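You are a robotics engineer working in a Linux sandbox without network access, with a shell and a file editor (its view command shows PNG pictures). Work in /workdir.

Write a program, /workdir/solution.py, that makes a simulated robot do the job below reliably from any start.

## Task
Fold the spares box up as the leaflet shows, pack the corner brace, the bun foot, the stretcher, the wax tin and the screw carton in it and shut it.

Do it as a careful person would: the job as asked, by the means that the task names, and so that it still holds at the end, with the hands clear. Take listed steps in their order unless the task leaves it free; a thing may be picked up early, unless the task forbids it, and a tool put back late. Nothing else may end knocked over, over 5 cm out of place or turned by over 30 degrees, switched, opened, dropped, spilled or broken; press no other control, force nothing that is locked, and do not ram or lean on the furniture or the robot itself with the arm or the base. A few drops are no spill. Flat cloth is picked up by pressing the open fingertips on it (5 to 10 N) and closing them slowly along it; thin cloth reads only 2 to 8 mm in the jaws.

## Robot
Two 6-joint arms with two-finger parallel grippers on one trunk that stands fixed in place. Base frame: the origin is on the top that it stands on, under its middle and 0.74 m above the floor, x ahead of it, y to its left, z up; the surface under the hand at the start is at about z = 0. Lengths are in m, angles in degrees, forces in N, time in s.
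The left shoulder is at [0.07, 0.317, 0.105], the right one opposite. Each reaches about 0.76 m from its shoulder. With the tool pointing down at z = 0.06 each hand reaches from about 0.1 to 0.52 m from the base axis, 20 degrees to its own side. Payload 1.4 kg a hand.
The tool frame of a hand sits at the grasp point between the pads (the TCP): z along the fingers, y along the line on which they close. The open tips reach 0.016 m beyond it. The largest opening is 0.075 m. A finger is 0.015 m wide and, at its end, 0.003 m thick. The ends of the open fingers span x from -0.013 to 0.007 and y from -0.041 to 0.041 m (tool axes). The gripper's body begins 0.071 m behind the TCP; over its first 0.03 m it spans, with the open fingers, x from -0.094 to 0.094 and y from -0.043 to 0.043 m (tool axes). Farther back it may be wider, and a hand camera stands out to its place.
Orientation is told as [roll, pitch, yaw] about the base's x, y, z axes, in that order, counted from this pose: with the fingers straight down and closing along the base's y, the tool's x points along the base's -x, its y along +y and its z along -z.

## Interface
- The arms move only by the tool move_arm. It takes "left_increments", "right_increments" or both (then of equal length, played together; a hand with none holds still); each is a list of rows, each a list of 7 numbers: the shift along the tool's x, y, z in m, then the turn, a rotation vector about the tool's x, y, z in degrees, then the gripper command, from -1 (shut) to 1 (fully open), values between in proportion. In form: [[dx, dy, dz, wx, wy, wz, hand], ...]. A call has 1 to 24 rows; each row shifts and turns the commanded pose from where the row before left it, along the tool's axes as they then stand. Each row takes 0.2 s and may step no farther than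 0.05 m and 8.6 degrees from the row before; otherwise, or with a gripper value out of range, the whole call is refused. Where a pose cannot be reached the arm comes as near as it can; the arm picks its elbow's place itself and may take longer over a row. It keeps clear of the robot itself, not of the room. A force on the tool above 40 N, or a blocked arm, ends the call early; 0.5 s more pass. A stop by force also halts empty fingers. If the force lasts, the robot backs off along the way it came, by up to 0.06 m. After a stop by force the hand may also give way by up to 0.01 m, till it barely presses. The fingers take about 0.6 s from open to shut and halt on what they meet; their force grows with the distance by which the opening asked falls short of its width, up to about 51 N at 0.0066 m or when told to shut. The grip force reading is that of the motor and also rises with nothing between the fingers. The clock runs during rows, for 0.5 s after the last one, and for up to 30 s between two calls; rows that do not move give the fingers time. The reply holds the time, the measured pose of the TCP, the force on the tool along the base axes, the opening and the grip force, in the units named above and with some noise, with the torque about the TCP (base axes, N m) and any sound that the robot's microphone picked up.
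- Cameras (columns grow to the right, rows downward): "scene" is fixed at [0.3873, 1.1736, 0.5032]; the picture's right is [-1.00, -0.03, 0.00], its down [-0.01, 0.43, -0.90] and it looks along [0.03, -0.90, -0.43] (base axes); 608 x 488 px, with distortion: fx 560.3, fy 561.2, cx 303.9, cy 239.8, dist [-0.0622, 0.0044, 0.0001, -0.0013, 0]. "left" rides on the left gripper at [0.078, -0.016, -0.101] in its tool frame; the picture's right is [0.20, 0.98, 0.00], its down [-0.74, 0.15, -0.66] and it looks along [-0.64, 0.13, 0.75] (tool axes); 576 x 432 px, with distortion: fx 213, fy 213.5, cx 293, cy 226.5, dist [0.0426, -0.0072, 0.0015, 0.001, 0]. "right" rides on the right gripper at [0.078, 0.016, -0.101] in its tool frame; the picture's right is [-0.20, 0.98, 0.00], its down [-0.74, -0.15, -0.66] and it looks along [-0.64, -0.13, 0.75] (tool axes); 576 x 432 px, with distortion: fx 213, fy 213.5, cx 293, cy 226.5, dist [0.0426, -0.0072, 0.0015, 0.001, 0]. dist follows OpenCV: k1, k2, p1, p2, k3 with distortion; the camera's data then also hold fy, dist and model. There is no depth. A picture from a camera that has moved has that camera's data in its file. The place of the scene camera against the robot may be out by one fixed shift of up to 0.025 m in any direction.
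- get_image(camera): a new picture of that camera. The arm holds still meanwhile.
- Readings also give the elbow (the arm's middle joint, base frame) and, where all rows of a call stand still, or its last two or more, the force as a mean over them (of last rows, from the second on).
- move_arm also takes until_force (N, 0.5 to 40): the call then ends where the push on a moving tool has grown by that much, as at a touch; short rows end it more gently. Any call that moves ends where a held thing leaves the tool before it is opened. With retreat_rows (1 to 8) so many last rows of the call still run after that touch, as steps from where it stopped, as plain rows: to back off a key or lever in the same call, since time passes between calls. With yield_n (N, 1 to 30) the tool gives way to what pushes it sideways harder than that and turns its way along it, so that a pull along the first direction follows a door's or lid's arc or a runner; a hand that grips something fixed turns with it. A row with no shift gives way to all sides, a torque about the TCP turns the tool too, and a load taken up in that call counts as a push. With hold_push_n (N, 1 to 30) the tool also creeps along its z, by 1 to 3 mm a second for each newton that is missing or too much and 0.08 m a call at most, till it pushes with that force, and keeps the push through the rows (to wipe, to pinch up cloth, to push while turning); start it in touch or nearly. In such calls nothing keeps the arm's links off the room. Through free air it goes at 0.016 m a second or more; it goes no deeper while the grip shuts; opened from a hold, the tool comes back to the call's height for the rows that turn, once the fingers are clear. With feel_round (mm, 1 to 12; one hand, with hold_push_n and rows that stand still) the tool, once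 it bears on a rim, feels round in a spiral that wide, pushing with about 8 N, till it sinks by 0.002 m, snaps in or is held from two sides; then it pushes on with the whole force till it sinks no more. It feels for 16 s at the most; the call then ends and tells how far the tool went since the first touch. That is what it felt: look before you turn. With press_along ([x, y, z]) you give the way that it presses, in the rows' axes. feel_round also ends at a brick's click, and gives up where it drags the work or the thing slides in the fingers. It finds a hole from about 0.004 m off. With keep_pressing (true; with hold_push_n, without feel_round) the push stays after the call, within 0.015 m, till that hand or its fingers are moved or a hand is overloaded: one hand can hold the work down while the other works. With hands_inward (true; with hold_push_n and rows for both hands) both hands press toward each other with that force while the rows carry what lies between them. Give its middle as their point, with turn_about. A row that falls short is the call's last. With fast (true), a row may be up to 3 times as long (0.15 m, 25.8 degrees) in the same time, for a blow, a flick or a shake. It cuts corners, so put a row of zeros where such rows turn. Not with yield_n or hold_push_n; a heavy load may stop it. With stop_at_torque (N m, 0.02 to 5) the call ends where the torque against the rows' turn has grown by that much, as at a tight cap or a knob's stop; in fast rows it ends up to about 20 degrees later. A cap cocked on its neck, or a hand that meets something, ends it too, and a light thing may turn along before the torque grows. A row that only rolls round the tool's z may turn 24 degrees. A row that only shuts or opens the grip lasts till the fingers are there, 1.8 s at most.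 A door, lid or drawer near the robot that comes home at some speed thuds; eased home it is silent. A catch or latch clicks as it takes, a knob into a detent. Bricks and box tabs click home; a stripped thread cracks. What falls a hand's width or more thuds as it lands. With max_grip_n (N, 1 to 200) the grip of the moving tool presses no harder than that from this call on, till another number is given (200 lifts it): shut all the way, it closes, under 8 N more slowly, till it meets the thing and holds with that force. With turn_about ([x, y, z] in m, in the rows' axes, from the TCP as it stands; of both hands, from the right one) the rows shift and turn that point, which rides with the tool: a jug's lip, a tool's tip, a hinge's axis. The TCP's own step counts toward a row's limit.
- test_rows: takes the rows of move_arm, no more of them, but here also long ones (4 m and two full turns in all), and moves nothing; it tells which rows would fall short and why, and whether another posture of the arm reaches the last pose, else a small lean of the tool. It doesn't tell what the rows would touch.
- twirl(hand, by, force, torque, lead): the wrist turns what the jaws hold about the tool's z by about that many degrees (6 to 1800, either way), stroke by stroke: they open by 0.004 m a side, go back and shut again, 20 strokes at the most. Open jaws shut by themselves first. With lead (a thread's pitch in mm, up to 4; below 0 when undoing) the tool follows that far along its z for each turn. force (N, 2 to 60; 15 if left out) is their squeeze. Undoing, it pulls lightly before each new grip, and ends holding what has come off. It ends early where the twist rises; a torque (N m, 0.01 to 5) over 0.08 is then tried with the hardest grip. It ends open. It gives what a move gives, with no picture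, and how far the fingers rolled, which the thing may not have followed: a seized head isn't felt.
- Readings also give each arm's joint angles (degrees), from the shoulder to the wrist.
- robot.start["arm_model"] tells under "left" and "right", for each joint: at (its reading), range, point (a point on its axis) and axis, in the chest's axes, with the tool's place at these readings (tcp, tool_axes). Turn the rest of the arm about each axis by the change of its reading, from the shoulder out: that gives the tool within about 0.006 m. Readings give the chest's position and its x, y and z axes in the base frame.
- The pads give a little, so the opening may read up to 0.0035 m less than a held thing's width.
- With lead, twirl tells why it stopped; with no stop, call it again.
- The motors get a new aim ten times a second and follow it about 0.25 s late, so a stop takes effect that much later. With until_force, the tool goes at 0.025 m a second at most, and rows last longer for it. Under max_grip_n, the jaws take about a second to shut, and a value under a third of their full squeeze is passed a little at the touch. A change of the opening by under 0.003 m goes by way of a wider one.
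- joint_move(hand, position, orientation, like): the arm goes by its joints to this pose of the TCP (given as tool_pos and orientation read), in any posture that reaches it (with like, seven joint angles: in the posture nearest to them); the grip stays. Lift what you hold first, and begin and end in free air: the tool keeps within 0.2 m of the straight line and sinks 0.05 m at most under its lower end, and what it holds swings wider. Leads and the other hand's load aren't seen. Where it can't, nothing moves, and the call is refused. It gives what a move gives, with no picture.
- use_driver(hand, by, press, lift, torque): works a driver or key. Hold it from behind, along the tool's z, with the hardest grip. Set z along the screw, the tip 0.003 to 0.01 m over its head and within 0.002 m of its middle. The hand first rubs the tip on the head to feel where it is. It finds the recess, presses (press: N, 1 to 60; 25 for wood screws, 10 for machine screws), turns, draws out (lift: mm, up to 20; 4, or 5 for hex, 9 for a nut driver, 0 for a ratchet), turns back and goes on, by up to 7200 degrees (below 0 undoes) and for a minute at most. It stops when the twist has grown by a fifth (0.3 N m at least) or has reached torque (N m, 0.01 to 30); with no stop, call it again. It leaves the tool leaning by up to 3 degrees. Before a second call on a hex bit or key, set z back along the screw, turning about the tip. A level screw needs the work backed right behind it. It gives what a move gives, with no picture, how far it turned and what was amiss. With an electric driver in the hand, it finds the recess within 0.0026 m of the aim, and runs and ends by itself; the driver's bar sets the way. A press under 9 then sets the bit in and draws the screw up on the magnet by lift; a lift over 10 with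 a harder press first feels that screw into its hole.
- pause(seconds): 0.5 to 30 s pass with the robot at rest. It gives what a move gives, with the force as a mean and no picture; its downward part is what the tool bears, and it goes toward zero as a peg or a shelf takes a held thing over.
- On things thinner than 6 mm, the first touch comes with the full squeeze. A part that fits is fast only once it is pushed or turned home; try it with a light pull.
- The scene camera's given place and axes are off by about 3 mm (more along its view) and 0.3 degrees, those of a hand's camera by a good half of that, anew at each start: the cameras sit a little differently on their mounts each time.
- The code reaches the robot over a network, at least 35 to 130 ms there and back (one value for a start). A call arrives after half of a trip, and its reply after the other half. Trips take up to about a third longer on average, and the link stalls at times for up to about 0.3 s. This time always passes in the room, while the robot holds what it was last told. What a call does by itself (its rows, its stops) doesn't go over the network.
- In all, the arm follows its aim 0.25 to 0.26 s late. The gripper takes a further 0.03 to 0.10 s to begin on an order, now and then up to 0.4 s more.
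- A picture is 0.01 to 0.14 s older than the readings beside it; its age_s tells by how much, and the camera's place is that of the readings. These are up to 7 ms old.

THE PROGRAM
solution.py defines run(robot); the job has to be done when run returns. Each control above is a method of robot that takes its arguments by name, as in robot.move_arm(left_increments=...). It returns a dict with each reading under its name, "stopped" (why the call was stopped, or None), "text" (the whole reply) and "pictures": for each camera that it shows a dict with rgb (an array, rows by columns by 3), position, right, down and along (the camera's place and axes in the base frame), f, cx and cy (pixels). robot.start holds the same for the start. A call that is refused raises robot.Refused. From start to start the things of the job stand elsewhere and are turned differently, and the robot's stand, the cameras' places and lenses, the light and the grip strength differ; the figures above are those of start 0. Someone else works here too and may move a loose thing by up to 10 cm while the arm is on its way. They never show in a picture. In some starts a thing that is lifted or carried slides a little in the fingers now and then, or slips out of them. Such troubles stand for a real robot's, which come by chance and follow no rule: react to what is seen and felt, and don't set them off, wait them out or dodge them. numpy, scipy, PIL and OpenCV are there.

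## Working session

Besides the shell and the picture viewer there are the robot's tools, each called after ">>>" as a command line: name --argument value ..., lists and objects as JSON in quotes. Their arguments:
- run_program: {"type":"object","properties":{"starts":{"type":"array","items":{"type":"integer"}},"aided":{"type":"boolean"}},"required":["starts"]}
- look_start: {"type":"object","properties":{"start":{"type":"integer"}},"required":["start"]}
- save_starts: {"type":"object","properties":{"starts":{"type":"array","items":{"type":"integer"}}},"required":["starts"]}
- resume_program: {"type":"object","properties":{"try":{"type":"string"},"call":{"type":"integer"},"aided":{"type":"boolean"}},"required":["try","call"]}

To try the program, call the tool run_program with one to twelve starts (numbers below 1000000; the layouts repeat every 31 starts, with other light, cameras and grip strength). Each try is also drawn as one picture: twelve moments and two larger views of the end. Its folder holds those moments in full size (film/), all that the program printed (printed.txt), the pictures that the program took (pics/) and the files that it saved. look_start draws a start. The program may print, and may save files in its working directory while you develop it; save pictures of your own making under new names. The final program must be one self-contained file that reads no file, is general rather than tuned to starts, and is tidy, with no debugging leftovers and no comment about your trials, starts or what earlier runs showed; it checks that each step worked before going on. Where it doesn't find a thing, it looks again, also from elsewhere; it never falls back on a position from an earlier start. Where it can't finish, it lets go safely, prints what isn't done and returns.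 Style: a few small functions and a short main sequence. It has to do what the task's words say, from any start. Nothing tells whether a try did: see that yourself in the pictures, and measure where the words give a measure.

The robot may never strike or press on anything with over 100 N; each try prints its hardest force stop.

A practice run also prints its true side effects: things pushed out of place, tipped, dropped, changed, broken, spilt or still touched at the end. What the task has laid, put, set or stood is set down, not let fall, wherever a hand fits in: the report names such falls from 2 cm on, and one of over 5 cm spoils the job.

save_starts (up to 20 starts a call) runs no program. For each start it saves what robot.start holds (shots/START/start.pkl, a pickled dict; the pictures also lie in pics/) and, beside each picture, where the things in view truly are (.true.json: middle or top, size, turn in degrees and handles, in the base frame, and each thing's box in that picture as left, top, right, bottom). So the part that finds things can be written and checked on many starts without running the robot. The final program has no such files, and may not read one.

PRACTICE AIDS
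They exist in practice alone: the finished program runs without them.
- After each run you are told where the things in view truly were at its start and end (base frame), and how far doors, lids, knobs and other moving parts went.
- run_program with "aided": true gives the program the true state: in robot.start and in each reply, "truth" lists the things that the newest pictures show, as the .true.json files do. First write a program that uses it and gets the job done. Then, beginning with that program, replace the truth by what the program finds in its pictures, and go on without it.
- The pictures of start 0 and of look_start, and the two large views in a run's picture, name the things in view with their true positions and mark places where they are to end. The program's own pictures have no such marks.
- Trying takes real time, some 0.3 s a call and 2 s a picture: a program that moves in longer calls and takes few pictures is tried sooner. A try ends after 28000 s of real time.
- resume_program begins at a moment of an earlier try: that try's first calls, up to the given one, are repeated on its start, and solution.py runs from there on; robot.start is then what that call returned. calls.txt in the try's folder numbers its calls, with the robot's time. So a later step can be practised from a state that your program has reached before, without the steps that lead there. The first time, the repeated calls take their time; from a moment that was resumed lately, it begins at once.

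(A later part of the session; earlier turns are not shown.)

```bash
cd /workdir; cat src/60_stage.py src/70_fold.py
```

```text
# ---------------------------------------------------------------- bringing the box where a fold can be made
# A plan gives each hand's steps in the box's frame; with two hands, the second one holds still.

SPARES = ["stretcher", "corner brace", "screw carton", "bun foot", "wax tin"]
HOME = np.array([207, 212, 7])


def hand_down(facing=0, tilt=0):
    """The fingers downward, with the side away from the camera facing that way and tilted up."""
    return spin(Z, facing) @ DOWN @ spin(Y, -tilt)


def on_bench(spots):
    return BENCH @ flat(*np.moveaxis(np.asarray(spots, float), -1, 0))


def spot_of(T):
    T = inv(BENCH) @ T
    return vector(T[0, 3], T[1, 3], heading(T))


def above(hand, step):
    """The step from which a hand comes down on a wall: higher, and leaning toward its arm's foot to stay in reach."""
    out = place(step.pose) - place(inv(on_bench(HOME)) @ shift(*FOOT[hand]))
    pivot = shift(*place(step.pose)) @ spin(Z, atan(out[1], out[0]))
    return Step(shift(z=50) @ pivot @ spin(Y, -8) @ inv(pivot) @ step.pose, step.width)


def plan_room(job, plan, boxes, ignoring=SPARES):
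    """The least room that the arms have in a plan, for each of these poses of the box."""
    found, bulk, aimed = [], [], []
    for hand, steps in plan.items():
        poses, widths, loads = (np.array(column) for column in zip(*steps))
        q = joints(hand, boxes[..., None, :, :] @ poses)
        bent = give(hand, q, loads)
        share = bearable(hand, q, bent)
        read = q + bent * np.minimum(share, 1)[..., None] - job.arms.error[hand]
        bulk.append(balls(hand, q, widths))
        aimed.append(as_read(hand, balls(hand, read, widths)))
        found += [own_room(hand, q - job.arms.error[hand], widths), own_room(hand, read, widths), 35 * share - 20,
                  job.scene.room(bulk[-1], ["box", "bench", *ignoring])]
    if len(bulk) == 2:
        found += [gap_between(moving, still[..., -1:, :, :]) + spare for (moving, still), spare in ((bulk, 5), (aimed, 0))]
    return np.min([room.min(-1) for room in found], axis=0)


def box_room(scene, boxes):
    """Room around the box at these poses, but for the spares."""
    points = apply(boxes, rim(scene.angles, 30))
    column = np.hypot(norm((points - place(STAND[LEFT]))[..., :2], axis=-1), 8 * np.maximum(12 - points[..., 2], 0)) - 60
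    return np.minimum(scene.distance(points, ["box", *SPARES]), column).min(-1)


def clear_of_walls(angles, steps):
    """Whether a hand keeps off the panels that stand at these angles."""
    edges = rim(angles, 8)
    centres = np.array([apply(step.pose, hand_balls(step.width)) for step in steps])
    return (norm(centres[..., None, :] - edges[edges[:, 2] > 15], axis=-1) > HAND_BALLS[:, 3:4] + CARD).all()


def in_the_way(job, points, wanted):
    scene = job.scene
    return [name for name in SPARES if name in scene.places and not is_packed(scene, name)
            and (to_solid(points, name, scene.places[name]) < wanted).any()]


def stage(job, plan, *choices):
    """Choose a plan's arguments from the choices, moving the box and the spares as far as it needs."""
    options, plans = zip(*((option, steps) for option in product(*choices) if (steps := plan(*option))))
    for tries_left in (2, 1, 0):
        room = np.array([plan_room(job, each, job.scene.box) for each in plans])
        if room.max() > 2 * tries_left:
            break
        carry_box(job, best_spot(job, plans))
    else:
        raise Snag("the hands have no room for it")
    best = np.argmax(np.minimum(room, 15))
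    for hand, steps in plans[best].items():
        swept = np.array([balls(hand, joints(hand, step.pose), step.width) for step in moved(job.scene.box, steps)])
        for name in in_the_way(job, swept, RADII + 6):
            set_aside(job, name, swept[swept[..., 2] < 60])
    return options[best]


def box_spots(scene):
    """Spots where the box has room, the nearest to home first."""
    away = np.random.default_rng(0).normal(size=(1500, 3)) * np.linspace(0, 1.5, 1500)[:, None] ** 0.5
    spots = HOME + away[np.argsort(norm(away * (1, 2, 1), axis=1))] * (30, 80, 9)
    return spots[box_room(scene, on_bench(spots)) > 14]


def best_spot(job, plans):
    """A spot near home where one of the plans has ample room."""
    spots, room = box_spots(job.scene), np.zeros(0)
    while len(room) < len(spots) and room.max(initial=0) < max(15 - len(room) / 30, 5):
        boxes = on_bench(spots[len(room):len(room) + 40])
        room = np.r_[room, np.max([plan_room(job, plan, boxes) for plan in plans], axis=0)]
    if room.max(initial=0) <= 0:
        raise Snag("the box has no place where the hands can get at it")
    return spots[np.argmax(np.minimum(room, 14))]


def act(job, hand, *steps, **options):
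    """Make steps that are given in the box's frame."""
    job.arms.move(hand, *moved(job.scene.box, steps), **options)


def approach(job, hand, step):
    """Bring a hand to a step above the box, and look whether the box is still where it was."""
    before = job.scene.box
    travel(job, hand, before @ step.pose, step.width)
    check_box(job, hand)
    if norm(place(before @ step.pose) - place(job.scene.box @ step.pose)) > 12:
        raise Snag("the box has moved")


def wall_grips(angles):
    """Ways to hold the box by a wall that stands: the steps above it and on it."""
    for name, middle in (("front wall", 3), ("right side", 0), ("left side", 0)):
        if angles.get(name, 0) > 65:
            for tilt, along, facing in product((10, -10, 30), (0, -45, 45), (0, 180)):
                T = PANELS[name].crease @ shift(along, -middle, 26) @ hand_down(facing, tilt)
                yield [above(LEFT, Step(T, 50)), Step(T, 50)]


def carry_box(job, spot):
    """Slide the box to a spot on the bench, holding it by a wall."""
    scene, start = job.scene, spot_of(job.scene.box)
    way = route(start, spot, lambda spots: box_room(scene, on_bench(spots)), 14, np.array([25, 50, 8]))
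    boxes = on_bench(way[2::3])
    swept = apply(boxes, rim(scene.angles, 12))
    for name in in_the_way(job, swept, 10):
        gaps = to_solid(swept, name, scene.places[name]).min(-1)
        if gaps.min() < gaps[0] - 1:
            set_aside(job, name, swept.reshape(-1, 3))
    grips = list(wall_grips(scene.angles))
    room = [plan_room(job, {LEFT: steps}, boxes).min() for steps in grips]
    if max(room, default=0) <= 0:
        raise Snag("the box can't be held to move it")
    over, on = grips[np.argmax(np.minimum(room, 20))]
    park(job, RIGHT)
    approach(job, LEFT, over)
    act(job, LEFT, on, pace=12)
    job.arms.set_jaws(LEFT, 0)
    job.arms.move(LEFT, *(Step(box @ on.pose, 0) for box in boxes), pace=12, hold=2)
    scene.box = boxes[-1]
    job.arms.set_jaws(LEFT, 45)
    act(job, LEFT, over)
    inspect(job, LEFT)


def bring_home(job):
    """Bring the box to where both hands work best."""
    for spot in box_spots(job.scene)[:1]:
        if rows_needed(job.scene.box, on_bench(spot), 12, 3) > 1:
            carry_box(job, spot)


# ---------------------------------------------------------------- folding
# Card springs back by about a third, so each crease is bent well past the angle at which it is to rest.

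CREASE_MOMENT = 420
EARS = ["left front ear", "right front ear", "left back ear", "right back ear"]
PINS = [(30, -245, 125, 25), (30, -245, 100, 25), (50, -262, 135, 35), (50, -262, 100, 35), (-10, -230, 140, 25)]


def height(name):
    return apply(inv(PANELS[name].crease), PANELS[name].corners)[:, 1].max()


def pinch(crease, hand, y, z, lean, width, inner=(0, 0), outer=(0, 0), twist=0, squeeze=0):
    """A step with the inner fingertip at y and z of a crease's frame and the hand leaning inward.

    inner and outer are the forces of the two fingertips along that y and z.
    """
    T = shift(0, y, z) @ spin(X, lean)
    step = exerting(T @ shift(0, width / 2) @ hand, max(width - squeeze, 0), ((0, *inner), place(T)),
                    ((0, *outer), place(T @ shift(0, width))), moment=twist * X)
    return step._replace(pose=crease @ step.pose)


def expect(job, hand, name, angle, least):
    """Look at a crease that should rest at about this angle."""
    job.scene.angles[name] = angle
    inspect(job, hand, name)
    if job.scene.angles[name] < least:
        raise Snag(f"the {name} stands at only {job.scene.angles[name]:.0f} degrees")


def fold_up(job, name, far, least):
    """Raise a flat panel and push it over to the far angle, with one fingertip holding the box down."""
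    now, size = job.scene.angles.get(name, 0), height(name)
    if now >= least:
        return
    far += 5 * (now > least - 8)

    def plan(hand, *grip):
        at = stance(name, *grip)
        steps = [at(-4, 75, -5, size + 10), *(at(-10, -1, lean, size + 10, (-3, -21)) for lean in (-3, 36)),
                 *(pushing(at, angle) for angle in np.linspace(50, far, 5)), pushing(at, 40, 0, 70)]
        return {hand: steps} if clear_of_walls({**job.scene.angles, name: 0}, steps) else None

    hand, *grip = stage(job, plan, FOOT, (0, -15, 15, -35, 35), (0, 12, -10, 22), (0, 180))
    at = stance(name, *grip)
    park(job, OTHER[hand])
    if now < 45:
        lever(job, hand, at, size, now)
    else:
        approach(job, hand, pushing(at, 40, 0, 70))
    act(job, hand, pushing(at, 40, 0, 10), pace=8)
    if far > 100:
        act(job, hand, pushing(at, 50, 0.2), pushing(at, 50), rows=4)
        act(job, hand, *(pushing(at, angle) for angle in np.linspace(50, far, 20)), hold=15)
        act(job, hand, *(pushing(at, angle, 0.6) for angle in np.linspace(far, 50, 14)), pushing(at, 50, 0.2))
    act(job, hand, pushing(at, 40, 0, 10), pushing(at, 40, 0, 70), rows=3)
    expect(job, hand, name, 0.62 * (far - 15), least)


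def pushing(at, angle, effort=1, lift=0):
    """A step with the inner fingertip on the box and the outer one pushing a panel to an angle."""
    y, z = 49 + 29 * cos(angle) + 2 * sin(angle), 2 + 29 * sin(angle) - 2 * cos(angle)
    press, push = effort * np.interp(angle, (110, 165), (16, 5)), effort ** 4 * np.interp(angle, (80, 100, 170), (0, 8, 17))
    return at(-49, lift - 1, atan(z, y), np.hypot(y, z), (0.5 * push * sin(angle), -press), (-push * sin(angle), push * cos(angle)))


def stance(name, along, tilt, facing):
    crease, hand = PANELS[name].crease @ shift(along), hand_down(facing, tilt)
    return lambda *args, **more: pinch(crease, hand, *args, **more)


def lever(job, hand, at, size, angle):
    """Pin a panel's crease with one fingertip and rock its edge up with the other, until the jaws can pinch it upright."""
    y, span = -10, size + 10
    approach(job, hand, at(-4, 75, -5, span))
    act(job, hand, at(-4, 14, -5, span))
    act(job, hand, at(-4, 3, -5, span, outer=(0, -3)), at(-12, 3, -5, span, (-2, 0), (0, -3)), pace=4)
    for press in (19, 17, 14, 12, 12, 12, 12)[int(max(angle, 0) / 9):]:
        act(job, hand, at(y, -1, -4, span, (0, -press), (0, -2)), rows=3)
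        act(job, hand, at(y, -1, -4, span, (-3, -press), (0, -2), squeeze=16), rows=4, hold=2, grip=20)
        width = job.arms.width(hand)
        if press < 17 and width < size - 12:
            break
        act(job, hand, *(at(y, -1, lean, width, (-3, -press - 2), (0, 2), squeeze=14) for lean in np.linspace(3, 36, 6)), hold=11)
        y, span = -3, size + 1
        act(job, hand, *(at(y, -1, lean, span + 7, (0, -10)) for lean in (36, *np.linspace(36, -4, 8))), *[at(y, -1, -4, span, (0, -8), (0, -2))] * 3)
    act(job, hand, *(at(-3, -1, *key, (0, -12)) for key in np.linspace((0, width), (8, 0), 10)), hold=10, grip=FULL_GRIP)
    job.arms.set_jaws(hand, 12)
    act(job, hand, at(-3, -1, 8, 45, (0, -8)), at(-10, 10, 10, 55), rows=5)


def bending(angles, name, hand, point, grip, start, far, rest, force):
    """Steps that grip a standing panel at a point of its crease's frame and bend it: the way in, over and back.

    The force, exerted at the crease, keeps the box from turning along.
    """
    crease = folded(PANELS[name].parent, angles) @ PANELS[name].crease
    now = angles.get(name, 0)

    def at(angle, width=0, ahead=0, effort=0):
        T = crease @ hinge(angle) @ shift(*point) @ spin(X, ahead) @ grip
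        return exerting(T, width, (effort * force, place(crease)), moment=effort * CREASE_MOMENT * crease[:3, 0])

    first, last = at(now, 60, max(start - now, 0)), at(rest, 40)
    over = [at(a, effort=min((a - now) / 25, 1)) for a in np.arange(far, max(start, now), -7)[::-1]]
    back = [at(a, effort=(a - rest) / (far - rest)) for a in np.linspace(far, rest, 9)]
    return [above(hand, first), first], over, [*back, last, above(hand, last)]


def bend(job, hand, way_in, over, back):
    approach(job, hand, way_in[0])
    act(job, hand, way_in[1], pace=12)
    if job.arms.set_jaws(hand, 0) < 0.8:
        raise Snag("the fingers missed the card")
    act(job, hand, *over, hold=14)
    act(job, hand, *back[:-2])
    job.arms.set_jaws(hand, back[-1].width)
    act(job, hand, back[-1])


def pinning(x, y, facing, tilt):
    """Steps of the right hand that pin the flat lid to the bench, with the fingers apart so that it can't turn."""
    T = shift(x, y) @ hand_down(facing, tilt)
    return [Step(shift(z=70) @ T, 70), Step(shift(z=12) @ T, 70), Step(T, 70), exerting(T, 70, (-22 * Z, place(T)))]


def pin(job, steps):
    """Pin the lid, unless the right hand does so there already."""
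    if job.arms.step[RIGHT].load.any() and rows_needed(job.arms.step[RIGHT].pose, job.scene.box @ steps[-1].pose, 12, 5) == 1:
        return
    if free_room(job, RIGHT, joints(RIGHT, job.scene.box @ steps[0].pose), 70, ["box"]) < 40:
        park(job, LEFT)
    approach(job, RIGHT, steps[0])
    act(job, RIGHT, steps[1])
    act(job, RIGHT, *steps[2:], rows=5)


def turn_ear(job, name, far, least):
    """Turn an ear inward, with the right hand pinning the lid."""
    now, side = job.scene.angles.get(name, 0), PANELS[name].parent
    if now >= least:
        return
    fold_up(job, side, 152, 70)
    corner = place(PANELS[name].crease) * (0.8, 1, 0)
    up = np.sign(corner[0] * corner[1])

    def parts(pin_at, start, bearing):
        arm = corner - (*pin_at[:2], 0)
        return bending({**job.scene.angles, side: 88}, name, LEFT, (4 * up, 44, CARD / 2), spin(Y, 90 * up) @ hand_down(*bearing),
                       start, far + 4 * (now > 45), 90, up * CREASE_MOMENT * np.cross(arm, Z) / dot(arm, arm))

    def plan(pin_at, *grip):
        way_in, over, back = parts(pin_at, *grip)
        return {LEFT: [*way_in, *over[::-5], back[-1]], RIGHT: pinning(*pin_at)}

    pin_at, *grip = stage(job, plan, PINS, (0, 25), [(90, 0), (90, -12), (90, 12), (-90, 10), (-90, 0)])
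    pin(job, pinning(*pin_at))
    bend(job, LEFT, *parts(pin_at, *grip))
    expect(job, LEFT, name, 0.62 * (far - 15), least)


def rolling_in():
    """Steps that raise the front wall by the inner wall, roll that in and get the fingers astride of both."""
    def by_outer(y, z, lean, width, force, twist=0, tilt=15):
        return pinch(shift(-55), hand_down(0, tilt), y - width * cos(lean), z - width * sin(lean), lean, width, outer=force, twist=twist)

    def on_wall(front, inner, out):
        top = np.interp(inner, (0, 135, 180), (0, 12, 70))
        return place(folded("inner wall", {"front wall": front, "wall top": top, "inner wall": inner - top}) @ shift(0, 141.8 + out))[1:]

    grip = by_outer(*on_wall(0, 90, 28), 0, 0, (0, 0))
    way_in = [Step(shift(0, 8, 50) @ grip.pose, 70), Step(shift(0, 8) @ grip.pose, 70)]
    lift = [by_outer(*on_wall(0, 90, 28), 0, 0, (-3, 0), 200), by_outer(*on_wall(25, 80, 28), 15, 0, (-7, -4), 300),
            by_outer(*on_wall(60, 50, 28), 20, 0, (-8, -4), 100), by_outer(*on_wall(93, 20, 28), 20, 0, (-8, -4))]
    roll = [by_outer(*on_wall(93, 40, 30), 10, 30, (-3, -3)), by_outer(*on_wall(92, 75, 34), 0, 30, (-2, -8)),
            by_outer(*on_wall(90, 88, 36), 0, 30, (3, -16)), by_outer(*on_wall(88, 100, 36), 0, 30, (8, -16)),
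            by_outer(*on_wall(88, 130, 38), 5, 30, (7, -8)), by_outer(*on_wall(90, 150, 42), 15, 24, (5, -2)),
            by_outer(60, 24, 15, 0, (5, -2), tilt=10)]
    astride = [pinch(shift(-55), hand_down(0, -5), *key, inner=(3, -1))
               for key in ((60, 25, 30, 0), (63, 26, 60, 0), (63, 26, 60, 55), (63, 25, 30, 55), (63, 24, 0, 55), (60, 14, 0, 30))]
    return way_in, lift, roll, astride


def seating(width, tilt, force=0, lift=0):
    """A step astride of the front wall, with the edge of the palm bearing on its top."""
    T = shift(-58, 81, 11.5 + lift) @ hand_down(0, -tilt)
    return exerting(T, width, (-force * Z, place(T @ shift(-94, 0, -89))))


def lock_front(job):
    """Raise the front wall, roll the inner wall over the ears and press its tabs into their slots."""
    if job.locked:
        return
    way_in, lift, roll, astride = rolling_in()

    def plan(pin_at):
        return {LEFT: way_in + lift + roll[::2] + astride + [seating(10, 25, 32), seating(40, 0, lift=65)], RIGHT: pinning(*pin_at)}

    pin(job, pinning(*stage(job, plan, PINS)[0]))
    approach(job, LEFT, way_in[0])
    act(job, LEFT, way_in[1], pace=12)
    act(job, LEFT, *lift, rows=9, hold=5, grip=FULL_GRIP)
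    for step in roll:
        act(job, LEFT, step, rows=7)
    if job.arms.pose(LEFT)[2, 3] > 36:
        raise Snag("the inner wall didn't roll in")
    act(job, LEFT, *astride, rows=7)
    seat_tabs(job)
    act(job, LEFT, seating(10, 18), seating(40, 12), seating(40, 0, lift=65), rows=5)
    park(job, RIGHT)
    job.scene.angles.update({name: 90 for name in ("wall top", "inner wall", "left side", "right side", *EARS[:2])})
    expect(job, LEFT, "front wall", 90, 85)
    job.locked = True


def seat_tabs(job):
    """Squeeze the two walls together, bear on their top and ease the grip, until both tabs have clicked."""
    job.arms.heard = ""
    for _ in range(4):
        act(job, LEFT, seating(0, 12), rows=7, hold=8)
        act(job, LEFT, seating(10.5, 18), seating(10.5, 25, 5), seating(10.5, 25, 32), rows=7, hold=5)
        for width in (0, 9.5):
            act(job, LEFT, seating(width, 25, 32), hold=10)
        if job.arms.heard.count("click") >= 2:
            return
    raise Snag("the tabs didn't click into their slots")
```

```bash
cd /workdir; cat src/80_pack.py src/90_main.py tmp/debug.py
```

```text
# ---------------------------------------------------------------- packing

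# Where each spare lies in the box; the strip behind the front wall stays free for the lid's flap.
SLOTS = {"stretcher": flat(0, -63, 0), "corner brace": flat(42, 37, 0), "screw carton": flat(56, -16, 90),
         "bun foot": flat(-57, 27, 0), "wax tin": flat(-9, -20, 0)}
Grasp = namedtuple("Grasp", "skew grip lean")


def is_packed(scene, name):
    """Whether a spare lies on the box's floor, clear of where the flap and the wings go."""
    corners = apply(inv(scene.box) @ scene.places[name], SOLIDS[name].corners)
    return bool(np.all((np.abs(corners[:, 0]) < 94) & (corners[:, 1] > -84) & (corners[:, 1] < 64)))


def backed_off(T, distance=62):
    return T @ shift(z=-distance)


def opened(name, T, lean, extra):
    """The step with the jaws that much wider than a spare, and the lower fingertip no lower for it."""
    width = np.minimum(SOLIDS[name].size[1] + extra, 75)
    return Step(shift(z=np.abs(sin(lean)) * (width - SOLIDS[name].size[1]) / 2) @ T, width)


def grasps(job, name, hand):
    """The ways in which a hand can grip a spare where it lies, the best first."""
    length, width, tall = SOLIDS[name].size
    facings, skews = (np.arange(0, 360, 15), [0]) if SOLIDS[name].rounding else ([0, 180], [0, -12, 12, -24, 24])
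    facing, skew, tilt, lean, along = grid(facings, skews, np.r_[-32:40:8, 40:53:3], [0, -12, 12, -24, 24, -34, 34, -44, 44],
                                           [0, -35, 35] if length > 100 else [0])
    low = 1.5 + 6 * np.abs(sin(tilt)) + (tall - 21) * (SOLIDS[name].rounding == 0) / 2
    grip = (flat(along, 0, facing) @ shift((tall / 2 - low) * np.tan(np.radians(tilt - 20)), 4 * sin(lean), low + np.abs(sin(lean)) * width / 2)
            @ spin(X, lean) @ hand_down(0, tilt))
    T, opening, _ = opened(name, job.scene.places[name] @ spin(Z, skew) @ grip, lean, 24)
    room = np.minimum(free_room(job, hand, joints(hand, T), opening, [name, "bench"]),
                      free_room(job, hand, joints(hand, backed_off(T)), opening))
    cost = np.abs(tilt - 18) / 3 + np.abs(lean) + np.abs(skew) + np.abs(along) - 2 * np.minimum(room, 10)
    return [Grasp(skew[k], grip[k], lean[k]) for k in np.argsort(cost) if room[k] > 0]


def lifted(T, part=1):
    """Straight up by a wall's height, and a little back so as to stay in reach."""
    return shift(z=part * (WALL + 10)) @ backed_off(T, part * 10)


def transfer(job, name, targets, hands, squarely=False):
    """Move a spare to the first of the targets that a hand can set it down on; False if there is none."""
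    for hand in hands:
        best, most = None, -3
        for grasp in [g for g in grasps(job, name, hand) if not squarely or (abs(g.lean) <= 12 and not g.skew)][:80]:
            T, opening, _ = opened(name, targets @ grasp.grip, grasp.lean, 9)
            room = np.full(len(T), 8.0)
            for part in (0, 1, 0.5, 0.25, 0.75):
                if (hopeful := room > most + 1).any():
                    found = free_room(job, hand, joints(hand, lifted(T[hopeful], part)), opening, [name, "bench"])
                    room[hopeful] = np.minimum(room[hopeful], found)
            if room.max() > most + 1:
                best, most = (grasp, targets[np.argmax(room)]), room.max()
            if most > 2:
                break
        if best:
            carry_spare(job, name, hand, *best)
            return True
    return False


def carry_spare(job, name, hand, grasp, target):
    """Pick a spare up and set it down on the target; if that fails with it still in the hand, where it was."""
    arms, places = job.arms, job.scene.places
    take_hold(job, name, hand, grasp)
    origin = places.pop(name) @ spin(Z, grasp.skew)
    try:
        arms.move(hand, Step(backed_off(arms.step[hand].pose, 40), 0), pace=10, carrying=True)
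        set_down(job, name, hand, grasp, target)
    except Snag as snag:
        last = arms.pose(hand) @ inv(grasp.grip)
        with suppress(Snag):
            if not isinstance(snag, Slipped) and name not in places:
                set_down(job, name, hand, grasp, origin)
        places.setdefault(name, flat(*place(last)[:2], heading(last)))
        raise
    find_spare(job, name, hand)


def take_hold(job, name, hand, grasp):
    arms, places = job.arms, job.scene.places

    def around(extra):
        return opened(name, places[name] @ spin(Z, grasp.skew) @ grasp.grip, grasp.lean, extra)

    planned = around(24)
    travel(job, hand, backed_off(planned.pose), planned.width)
    check_spare(job, hand, name)
    if rows_needed(planned.pose, around(24).pose, 10, 10) > 1:
        raise Snag(f"the {name} has moved")
    arms.move(hand, Step(backed_off(around(24).pose, 45), planned.width), around(24), pace=7, hold=2)
    arms.move(hand, around(0), rows=5, grip=20)
    if abs(arms.set_jaws(hand, 0, grip=20) - SOLIDS[name].size[1] + 1) > 5 + abs(grasp.lean) / 4:
        raise Snag(f"the {name} isn't gripped right")


def set_down(job, name, hand, grasp, target):
    arms, T = job.arms, target @ grasp.grip
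    travel(job, hand, lifted(T), 0, cargo=apply(inv(grasp.grip), along_outline(footprint(name), 15)[0]))
    arms.move(hand, Step(shift(z=12) @ T, 0), pace=10, carrying=True)
    arms.move(hand, Step(T, 0), pace=4, hold=2, carrying=True)
    job.scene.places[name] = target
    clear = opened(name, T, grasp.lean, 9)
    arms.set_jaws(hand, arms.width(hand))
    arms.move(hand, clear, rows=3, hold=3)
    arms.move(hand, Step(lifted(clear.pose), clear.width), pace=10)


def footprint(name):
    x, y, _ = SOLIDS[name].size / 2
    return np.array([(x, y, 0), (-x, y, 0), (-x, -y, 0), (x, -y, 0)])


def free_spots(job, name, near, avoid):
    """Poses on the bench where a spare would lie clear of all else and of the points to avoid, the nearest first."""
    poses = on_bench(vector(*grid(np.arange(60, 520, 25), np.arange(-560, 620, 25), np.arange(0, 360, 30))))
    points = apply(poses, along_outline(footprint(name), 25)[0])
    taken = np.vstack([avoid, cover(job.scene.box, job.scene.angles)])
    room = np.min([job.scene.distance(points, [name, "box"]) - 30, cKDTree(taken[:, :2]).query(points[..., :2])[0] - 30,
                   apply(inv(BENCH), points)[..., 0] - 15, *(norm(points - foot, axis=-1) - 130 for foot in FOOT.values())], axis=0)
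    poses = poses[room.min(-1) > 0]
    return poses[np.argsort(norm(place(poses) - near, axis=1), kind="stable")[:600]]


def cover(box, angles):
    """Points all over the bench under the box."""
    points = rim(angles)
    return apply(box, vector(*grid(*np.linspace(points.min(0), points.max(0), 20).T[:2]), 0))


def set_aside(job, name, avoid):
    """Move a spare out of the way of the points to avoid, and of the box at home."""
    here = place(job.scene.places[name])
    hand = min(FOOT, key=lambda each: norm(here - FOOT[each]))
    park(job, OTHER[hand])
    find_spare(job, name, hand)
    spots = free_spots(job, name, 0.85 * here + 0.15 * FOOT[hand], np.vstack([avoid, cover(on_bench(HOME), {})]))
    if not transfer(job, name, spots, [hand, OTHER[hand]]):
        raise Snag(f"the {name} is in the way and can't be moved")


def pack(job, name):
    """Lay a spare in the box, by way of a handier place if need be."""
    scene = job.scene
    turns = spin(Z, np.arange(0, 360, 15 if SOLIDS[name].rounding else 180))
    for _ in range(4):
        if is_packed(scene, name):
            return
        here = place(scene.places[name])
        hand = min(FOOT, key=lambda each: norm(here - FOOT[each]))
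        park(job, OTHER[hand])
        find_spare(job, name, hand)
        if transfer(job, name, scene.box @ shift(z=CARD) @ SLOTS[name] @ turns, [hand], squarely=True):
            continue
        if hand == RIGHT:
            handier = scene.box @ shift(10, -205, CARD) @ spin(Z, np.arange(0, 360, 15))
        else:
            handier = free_spots(job, name, 0.6 * here + 0.4 * FOOT[LEFT], np.zeros((0, 3)))
        if not transfer(job, name, handier, [hand, OTHER[hand]]):
            break
    raise Snag(f"no hand can bring the {name} to the box")


# ---------------------------------------------------------------- shutting the lid

def holding_front(tip=0, lift=0, width=0):
    """A step of the left hand that holds the front wall by its corner, with the box tipped forward."""
    return Step(shift(0, 86) @ spin(X, -tip) @ shift(-72, -5, 43 + lift) @ hand_down(0, 58), width)


def swinging(roll, aside):
    """Steps of the right hand, shut and on its side: under the lid, over with it, home and away."""
    def prod(x, y, z, tilt):
        return Step(shift(x, y, z) @ hand_down(100, tilt) @ spin(Z, roll), 0)

    def behind(back, lid, out, tilt=62, x=-50):
        return prod(*place(folded("lid", {"back wall": back, "lid": lid}) @ shift(x, -135 - out, -3)), tilt)

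    under = [prod(aside, -325, 75, 55), prod(aside, -300, 56, 68), prod(aside, -230, 52, 72), behind(30, 0, 90, 72, aside / 2)]
    over = [behind(*key) for key in ((50, 0, 100, 70, -10), (70, 0, 110, 70, -25), (85, 0, 115, 65, -40), (90, 10, 120),
                                     (90, 30, 135), (90, 45, 135), (90, 55, 135), (90, 66, 135))]
    return under, over, [behind(90, lid, 125) for lid in (76, 84, 92)], moved(shift(z=45), [behind(90, 92, 100)])


def shut(job):
    """Tip the box to get a finger under the lid, then swing back wall and lid over and press the lid home."""
    def plan(*option):
        return {RIGHT: sum(swinging(*option), []), LEFT: [holding_front(0, 42, 35), holding_front(19), holding_front()]}

    under, over, home, away = swinging(*stage(job, plan, (90, -90), (0, 25, -25, 50)))
    park(job, RIGHT)
    approach(job, LEFT, holding_front(0, 42, 35))
    act(job, LEFT, holding_front(0, 0, 35), pace=10)
    job.arms.set_jaws(LEFT, 0)
    travel(job, RIGHT, job.scene.box @ under[0].pose, 0)
    act(job, LEFT, *(holding_front(tip) for tip in (6, 12, 19)), pace=2)
    act(job, RIGHT, *under[1:], pace=8)
    act(job, LEFT, holding_front(9), holding_front(), pace=2)
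    act(job, RIGHT, *over, pace=6)
    T = job.arms.pose(LEFT)
    job.arms.move(LEFT, Step(T, 13), hold=2)
    job.arms.move(LEFT, Step(backed_off(T), 13))
    act(job, RIGHT, *home, pace=5)
    act(job, RIGHT, exerting(home[-1].pose, 0, (-8 * Z, place(home[-1].pose))), rows=10, hold=10)
    act(job, RIGHT, home[-1], *away, rows=8)
    job.scene.angles.update({"back wall": 90, "lid": 90})
    park(job, RIGHT)
    expect(job, LEFT, "lid", 90, 87)


# ---------------------------------------------------------------- the job

class Job:
    def __init__(self, robot):
        self.arms, self.scene, self.eyes = Arms(robot), Scene(), Eyes(robot)
        self.locked = False


def attempt(job, work, *args):
    """Do a step; after a snag let go, look again and try anew."""
    for tries_left in range(5, -1, -1):
        try:
            if tries_left < 5:
                let_go(job)
                look_again(job)
            return work(job, *args)
        except Snag as snag:
            if not tries_left:
                raise
            print(f"Trying again: {snag}.")


STEPS = [("find the things", survey),
         ("raise the left side", fold_up, "left side", 152, 77),
         ("pull the box into reach", bring_home),
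         ("raise the right side", fold_up, "right side", 152, 77),
         *((f"turn the {ear} in", turn_ear, ear, 135, 65) for ear in EARS[:2]),
         *((f"turn the {ear} in", turn_ear, ear, 171, 86) for ear in EARS[2:]),
         ("raise the inner wall", fold_up, "inner wall", 90, 35),
         ("lock the front wall", lock_front),
         ("fold the flap", fold_up, "flap", 180, 94),
         *((f"fold the {wing}", fold_up, wing, 168, 88) for wing in ("left wing", "right wing")),
         *((f"pack the {name}", pack, name) for name in SPARES),
         ("shut the lid", shut)]


def run(robot):
    job, to_do = Job(robot), list(STEPS)
    try:
        while to_do:
            attempt(job, *to_do[0][1:])
            to_do.pop(0)
    except (Snag, robot.Refused) as trouble:
        print(f"Stopped because {trouble}. Not done: {', '.join(step[0] for step in to_do)}.")
        let_go(job)
    for hand in FOOT:
        park(job, hand)


# ---- development harness
import pickle,time,traceback,os,copy
np.set_printoptions(suppress=True,precision=0,linewidth=220)
TN={'left lid wing':'left wing','right lid wing':'right wing','lid flap':'flap'}
AB=lambda n:''.join(w[0] for w in n.split()).upper() if ' ' in n else n[:3].upper()
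class Spy:
    def __init__(s,robot): s.robot=robot; s.start=robot.start; s.Refused=robot.Refused; s.truth={}; s.fresh={}; s.n=0; s.log=[]; s.W=shift(); s.note(robot.start)
    def note(s,r):
        if 'truth' in r: s.fresh={t['name']:t for t in r['truth']}; s.truth.update(s.fresh)
    def __getattr__(s,name):
        def call(**k):
            r=getattr(s.robot,name)(**k); s.n+=1; s.note(r); s.last=r
            ex=[l.replace(' hand out of reach, approached as far as the arm can','')[:110] for l in r['text'].split('\n') if not l.startswith(('left_','right_','chest','time_s','stops so')) and 'allow a turn' not in l and 'held thing' not in l and not l.startswith('stopped')] if name!='get_image' else []
            if ex: print(f'!{s.n}',ex)
            if name!='get_image':
                s.log.append((s.n,[f.name for f in traceback.extract_stack()[5:-1] if f.name not in('w','send','move','act','attempt')],{h:tuple(v) for h,v in JOB.arms.step.items()},{k:v for k,v in r.items() if k!='pictures'},[h[:-11] for h in k if 'incr' in h]))
            return r
        return call
    def pose(s,n): t=s.truth[n]; return s.W@flat(*np.multiply(t['centre'][:2],1000),t['yaw']+180*(n=='spares box'))
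    def angles(s,fresh=False): return {TN.get(n[11:],n[11:]):t['now'] for n,t in (s.fresh if fresh else s.truth).items() if 'now' in t}
def wrap(n,f,where=None):
    g=getattr(where,n) if where else globals()[n]
    def w(*a,**k): r=g(*a,**k); o=f(r,*a); return r if o is None else o
    setattr(where,n,w) if where else globals().__setitem__(n,w)
def state(job):
    return copy.deepcopy(dict(arms={k:({h:tuple(s) for h,s in v.items()} if k=='step' else {a:b for a,b in v.items() if a!='pictures'} if k=='reply' else v) for k,v in vars(job.arms).items() if k!='robot'},scene=vars(job.scene),eyes={k:v for k,v in vars(job.eyes).items() if k not in('robot','views')},job={k:v for k,v in vars(job).items() if k not in('arms','scene','eyes')},stand=STAND,W=SPY.W,truth=SPY.truth,fresh=SPY.fresh,n=SPY.n))
def keep(view,eyes,job,camera):
    p=dict(SPY.last['pictures'][camera]); p['rgb']=cv2.imencode('.png',np.asarray(p['rgb'],np.uint8))[1]
    pickle.dump((camera,p,state(job),[f.name for f in traceback.extract_stack()[5:-2] if f.name!='w']),open('views.pkl','ab'))
wrap('picture',keep,Eyes)
def d_box(r,views,box,angles,*a):
    if 'spares box' in SPY.fresh and views[0].camera!='scene':
        e=inv(SPY.pose('spares box'))@r[0]; bad=norm(place(e))>6 or abs(heading(e))>2
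        if bad or r[1]<.35: print(f'<box {SPY.n} err{place(e)[:2]} {heading(e):.1f} s{r[1]:.2f}>',end=' ')
        if CHEAT and (bad or r[1]<.3): return SPY.pose('spares box'),1
def d_angle(r,view,box,angles,name,*a):
    t=SPY.angles(1).get(name); print(f'{AB(name)}={r:.0f}/{t}',end=' ')
    if CHEAT and t is not None and abs(t-r)>2: return t
def d_thing(r,scene,name,views,*a):
    if name in SPY.truth and name not in('leaflet','tape measure') and (name in SPY.fresh or len(views)>1):
        e=inv(SPY.pose(name))@(r[0] if r[0] is not None else shift()); m=360 if 'brace' in name else 180; a=0 if SOLIDS[name].rounding else (heading(e)+m/2)%m-m/2; bad=norm(place(e)[:2])>5 or abs(a)>5
        if bad or r[1]<.55: print(f'<{name} {SPY.n} err{place(e)[:2]} {a:.0f} s{r[1]:.2f} t{SPY.truth[name]["tilt"]}>',end=' ')
        if CHEAT and (bad or r[1]<.55): return SPY.pose(name),1
wrap('calibrate',lambda r,j,v:setattr(SPY,'W',j.scene.box@inv(SPY.pose('spares box'))@SPY.W)); wrap('fit_box',d_box); wrap('fit_angle',d_angle); wrap('fit_thing',d_thing)
wrap('stage',lambda r,*a:print(str(r).replace(' ','').replace("'",''),end=' '))
wrap('carry_box',lambda r,j,s:print(f'CARRY{s}->{spot_of(j.scene.box)}',end=' '))
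wrap('take_hold',lambda r,j,n,h,g:print(f'pick {AB(n)}:{h[0]} s{g.skew} l{g.lean} w{j.arms.width(h):.0f}',end=' '))
def run(robot):
    global SPY,JOB
    SPY=Spy(robot); first=0
    if RESUME:
        S=pickle.load(open(f'/workdir/runs/{RESUME[0]}/state{RESUME[1]}.pkl','rb')); first=RESUME[1]; STAND.update(S['stand']); SPY.W=S['W']
        job=JOB=Job.__new__(Job); vars(job).update(S['job']); SPY.truth={**S['truth'],**SPY.truth}; SPY.n=S['n']
        for k,c in(('arms',Arms),('scene',Scene),('eyes',Eyes)):
            o=c.__new__(c); vars(o).update(S[k]); setattr(job,k,o)
        job.arms.robot=job.eyes.robot=SPY; job.arms.step={h:Step(*s) for h,s in job.arms.step.items()}
    else: job=JOB=Job(SPY)
    try:
        for k,st in list(enumerate(STEPS))[first:UNTIL]:
            pickle.dump(state(job),open(f'state{k}.pkl','wb')); print(f'|{k}@{SPY.n}',end=' ')
            attempt(job,*st[1:]) if k+1!=UNTIL else st[1](job,*st[2:])
        pickle.dump(state(job),open(f'state{k+1}.pkl','wb')); print('DONE',SPY.n,job.arms.reply['time_s'],f'cpu{time.process_time():.0f}')
    except Snag as e: print('FAILED',st[0],e)
    finally: pickle.dump((SPY.log,job.arms.error),open('log.pkl','wb'))
```

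```bash
cd /workdir; ls -ld --time-style=full-iso runs/07[4-9]* runs/08* | awk '{print $7,$9}' | cut -c1-8,19-; for r in runs/07[7-9]* runs/08*; do echo $r $(tail -n1 $r/calls.txt | cut -c1-80) $(ls -l --time-style=full-iso $r/state0.pkl $r/log.pkl| awk '{print substr($7,1,8)}'); done; cat tmp/ed.py tmp/lg.py tmp/off.py tmp/plan.py; nproc; free -g
```

```text
06:28:59 runs/074_start1
06:22:01 runs/074_start3
06:19:53 runs/074_start5
06:20:07 runs/074_start7
06:44:22 runs/075_start0
06:48:19 runs/075_start5
06:40:15 runs/075_start7
06:52:42 runs/076_start0
07:12:22 runs/077_start0
07:09:02 runs/077_start5
07:10:12 runs/077_start7
07:21:57 runs/078_start3
07:30:04 runs/078_start5
07:52:08 runs/079_start5
08:14:59 runs/080_start3
08:15:35 runs/080_start8
runs/077_start0 381 905.1 s get_image 07:11:50 06:58:34
runs/077_start5 275 660.3 s get_image 07:08:34 06:58:34
runs/077_start7 308 742.2 s get_image 07:09:44 06:58:34
runs/078_start3 172 357.2 s move_arm 07:21:47 07:16:23
runs/078_start5 390 924.6 s get_image 07:29:39 07:16:23
runs/079_start5 685 1738.9 s move_arm 07:51:26
runs/080_start3 543 1320.1 s move_arm 08:14:33 07:59:23
runs/080_start8 562 1384.4 s move_arm 08:15:11 07:59:23
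def sub(f,a,b):
    f=[g for g in __import__('glob').glob('/workdir/src/*.py')+__import__('glob').glob('/workdir/tmp/*.py') if g.endswith(f+'.py')][0]
    s=open(f).read(); assert a in s,(f,a); open(f,'w').write(s.replace(a,b))
def redef(f,text):
    "replace the top-level def/class that text begins with"
    import re
    f=[g for g in __import__('glob').glob('/workdir/src/*.py') if g.endswith(f+'.py')][0]; s=open(f).read()
    for part in re.split(r'\n\n\n(?=def |class )',text.strip('\n')):
        name=re.match(r'(def|class) \w+',part)[0]; m=re.search(r'^'+name+r'\b.*?(?=\n\n\n|\n?\Z)',s,re.S|re.M)
        if m: s=s[:m.start()]+part+s[m.end():]; end=m.start()+len(part)
        else: s=s[:end]+'\n\n\n'+part+s[end:]; end+=len(part)+3
    open(f,'w').write(s)
"lg.py RUN a b [crease..]: calls in the true box frame"
exec(open('/workdir/tmp/off.py').read())
np.set_printoptions(precision=0)
r=sys.argv[1]; L,err=pickle.load(open(rundir(r)+'/log.pkl','rb')); j=mkjob(pickle.load(open(sorted(glob.glob(rundir(r)+'/state*'),key=lambda f:int(f.split('state')[1][:-4]))[-1],'rb'))); a=j.arms; TR={}
f=lambda x:' '.join('%d'%round(v) for v in np.ravel(x))
for n,st,step,rep,hs in L:
    TR.update({t['name']:t for t in rep.get('truth',[])})
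    if not int(sys.argv[2])<=n<=int(sys.argv[3]): continue
    a.reply=rep; h=hs[0]; B=j.W@tpose(TR,'spares box'); T=inv(B)@a.pose(h); S=inv(B)@step[h][0]; A=tangles({t['name']:t for t in rep.get('truth',[])})
    print(n,'/'.join(st[-2:]),h[0],'cmd',f(place(S)),'is',f(place(T)),'drot',f(rotation(inv(S)@T)),'w',f([step[h][1],a.width(h)]),'F',f(np.array(rep[h+'_contact_force'])@B[:3,:3]),'box',f(spot_of(B)),*[A.get(c) for c in sys.argv[4:] if c[0]!='-'],*(['q',f(a.angles(h))] if '-q' in sys.argv else []))
    if '-t' in sys.argv: print(*[l for l in rep['text'].split('\n') if 'reach' in l])
"offline helpers: load the program and the views of a run"
import glob,pickle,sys
exec(''.join(open(f).read() for f in sorted(glob.glob('/workdir/src/*.py'))))
np.set_printoptions(suppress=True,precision=2,linewidth=200)
TN={'left lid wing':'left wing','right lid wing':'right wing','lid flap':'flap'}
def rundir(r):
    a,_,b=str(r).partition('.'); return sorted(glob.glob(f'/workdir/runs/{int(a):03d}_start{b or "*"}'))[0]
def mkjob(S):
    STAND.update(S.get('stand',{h:shift(*f) for h,f in FOOT.items()})); job=Job.__new__(Job); vars(job).update(S['job'])
    for k,c in(('arms',Arms),('scene',Scene),('eyes',Eyes)):
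        o=c.__new__(c); vars(o).update(S[k]); setattr(job,k,o)
    job.arms.step={h:Step(*s) for h,s in job.arms.step.items()}; job.truth=S['truth']; job.fresh=S['fresh']; job.n=S['n']; job.W=S.get('W',shift())
    return job
def loadstate(r,k): return mkjob(pickle.load(open(rundir(r)+f'/state{k}.pkl','rb')))
class Canned:
    def __init__(s,c,p): s.r={'pictures':{c:p}}
    def get_image(s,camera): return s.r
def rawviews(r):
    f=open(rundir(r)+'/views.pkl','rb')
    while True:
        try: yield pickle.load(f)
        except EOFError: return
def loadviews(r,pick=lambda n,stack:True):
    out=[]
    for c,p,S,stack in rawviews(r):
        if not pick(S['n'],stack): continue
        p['rgb']=cv2.imdecode(p['rgb'],1); job=mkjob(S); job.eyes.robot=Canned(c,p); v=job.eyes.picture(job,c); v.job=job; v.rgb=p['rgb']; v.stack=stack; v.n=S['n']; v.raw=p; out.append(v)
    return out
def tpose(truth,n): t=truth[n]; return flat(*np.multiply(t['centre'][:2],1000),t['yaw']+180*(n=='spares box'))
def tangles(truth): return {TN.get(n[11:],n[11:]):t['now'] for n,t in truth.items() if 'now' in t}
def xyh(T): return vector(T[0,3],T[1,3],heading(T))
def draw(v,pts=(),mask=True,k=1):
    im=cv2.resize(v.rgb[...,::-1].copy(),None,fx=k,fy=k,interpolation=cv2.INTER_CUBIC)
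    if mask:
        cs,_=cv2.findContours(np.uint8(cv2.resize(v.shown,None,fx=k,fy=k)<.5),cv2.RETR_LIST,cv2.CHAIN_APPROX_NONE); cv2.drawContours(im,cs,-1,(255,0,255),1)
    for P,col in zip(pts,[(0,255,0),(0,0,255),(255,0,0),(0,255,255)]*5):
        for u in v.project(P)[0]: cv2.circle(im,(int(round((u[0]+.5)*k-.5)),int(round((u[1]+.5)*k-.5))),1,col,-1)
    cv2.putText(im,str(v.n),(5,18),0,.6,(0,0,255),2)
    return im
def sheet(ims,cols=3,f='/workdir/tmp/a.png',w=576):
    ims=[cv2.resize(i,(w,w*3//4),interpolation=cv2.INTER_AREA) for i in ims]; ims+=[ims[0]*0]*(-len(ims)%cols)
    cv2.imwrite(f,np.vstack([np.hstack(ims[i:i+cols]) for i in range(0,len(ims),cols)]))
BN=['f%d'%i for i in range(12)]+['rail']*6+['mot','mot','stick','cam']+['arm%d'%i for i in range(8)]
def why(job,hand,step,ign=('box','bench',*SPARES),other=None):
    q=joints(hand,step.pose); out={}
    for tag,qq in(('',q),('ff',q+give(hand,q,step.load))):
        c=balls(hand,qq,step.width); F=links(hand,qq); n=len(HAND_BALLS)
        l=3*np.minimum(qq-JOINT_RANGE[0],JOINT_RANGE[1]-qq); out[f'{tag}j{l.argmin()}']=l.min()
        D={'col':to_segment(c[:n],*apply(STAND[hand],[0*Z,105*Z]))-65-RADII[:n],'up':to_segment(c[:n],place(F[1]),place(F[2]))-52-RADII[:n],'mast':to_mast(as_read(hand,c))-RADII-6}
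        if not tag:
            D['env']=job.scene.distance(c,ign)-RADII; D['tab']=c[:,2]-RADII+1000*(np.arange(len(c))<12)
            if other is not None: D['oth']=(norm(c[:,None]-other,axis=-1)-RADII[:,None]-RADII).min(1)-12
        for k,d in D.items(): out[tag+k+':'+BN[d.argmin()]]=d.min()
        if not step.load.any(): break
    return ' '.join(f'{k}={v:.0f}' for k,v in sorted(out.items(),key=lambda kv:kv[1])[:2] if v<20)
survey=None
exec(open('/workdir/tmp/fake.py').read())
class Eyes:
    def __init__(s,r): s.mount={LEFT:shift(78,-16,-119),RIGHT:shift(78,16,-119)}; s.views=[]
    def picture(s,*a): pass
def survey(job):
    for h in FOOT: park(job,h)
STEPS[0]=('find',survey)
def check_box(job,h): pass
def look_again(job): pass
def check_spare(job,h,n): job.arms.robot.held=SOLIDS[n].size[1]/1000
def find_spare(job,n,h): job.arms.robot.held=.002; look_at(job,h,place(job.scene.places[n]),230)
def inspect(job,h,*n): look_at(job,h,place(job.scene.box@folded(n[0],job.scene.angles)@PANELS[n[0]].crease) if n else place(job.scene.box))
def wrap(n,f):
    g=globals()[n]
    def w(*a,**k): r=g(*a,**k); print(f(r,*a),end=' '); return r
    globals()[n]=w
wrap('carry_box',lambda r,j,s:f'CARRY{s}')
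wrap('take_hold',lambda r,j,n,h,g:f'{n.split()[-1][:3]}:{h[0]}' +(f'(skew{g.skew} lean{g.lean})' if g.skew or g.lean else ''))
if '-v' in sys.argv: wrap('stage',lambda r,*a:r)
for s in eval(sys.argv[1]):
    t=time.time(); job=Job(Fake(s)); job.scene=true_scene(s); print(s,spot_of(job.scene.box),end=' ')
    try:
        for k,st in enumerate(STEPS):
            if st[1] is pack and st[2] not in job.scene.places: continue
            print(f'|{k}',end=' ' ); st[1](job,*st[2:])
    except Snag as e: print('  *** FAIL',st[0],e,end='')
    print(f' [{job.arms.robot.calls}c {job.arms.robot.rows*.2:.0f}s cpu{time.time()-t:.0f}]',flush=True)
2
               total        used        free      shared  buff/cache   available
Mem:               3           0           3           0           0           3
Swap:              0           0           0ls: cannot access 'runs/079_start5/state0.pkl': No such file or directory
```

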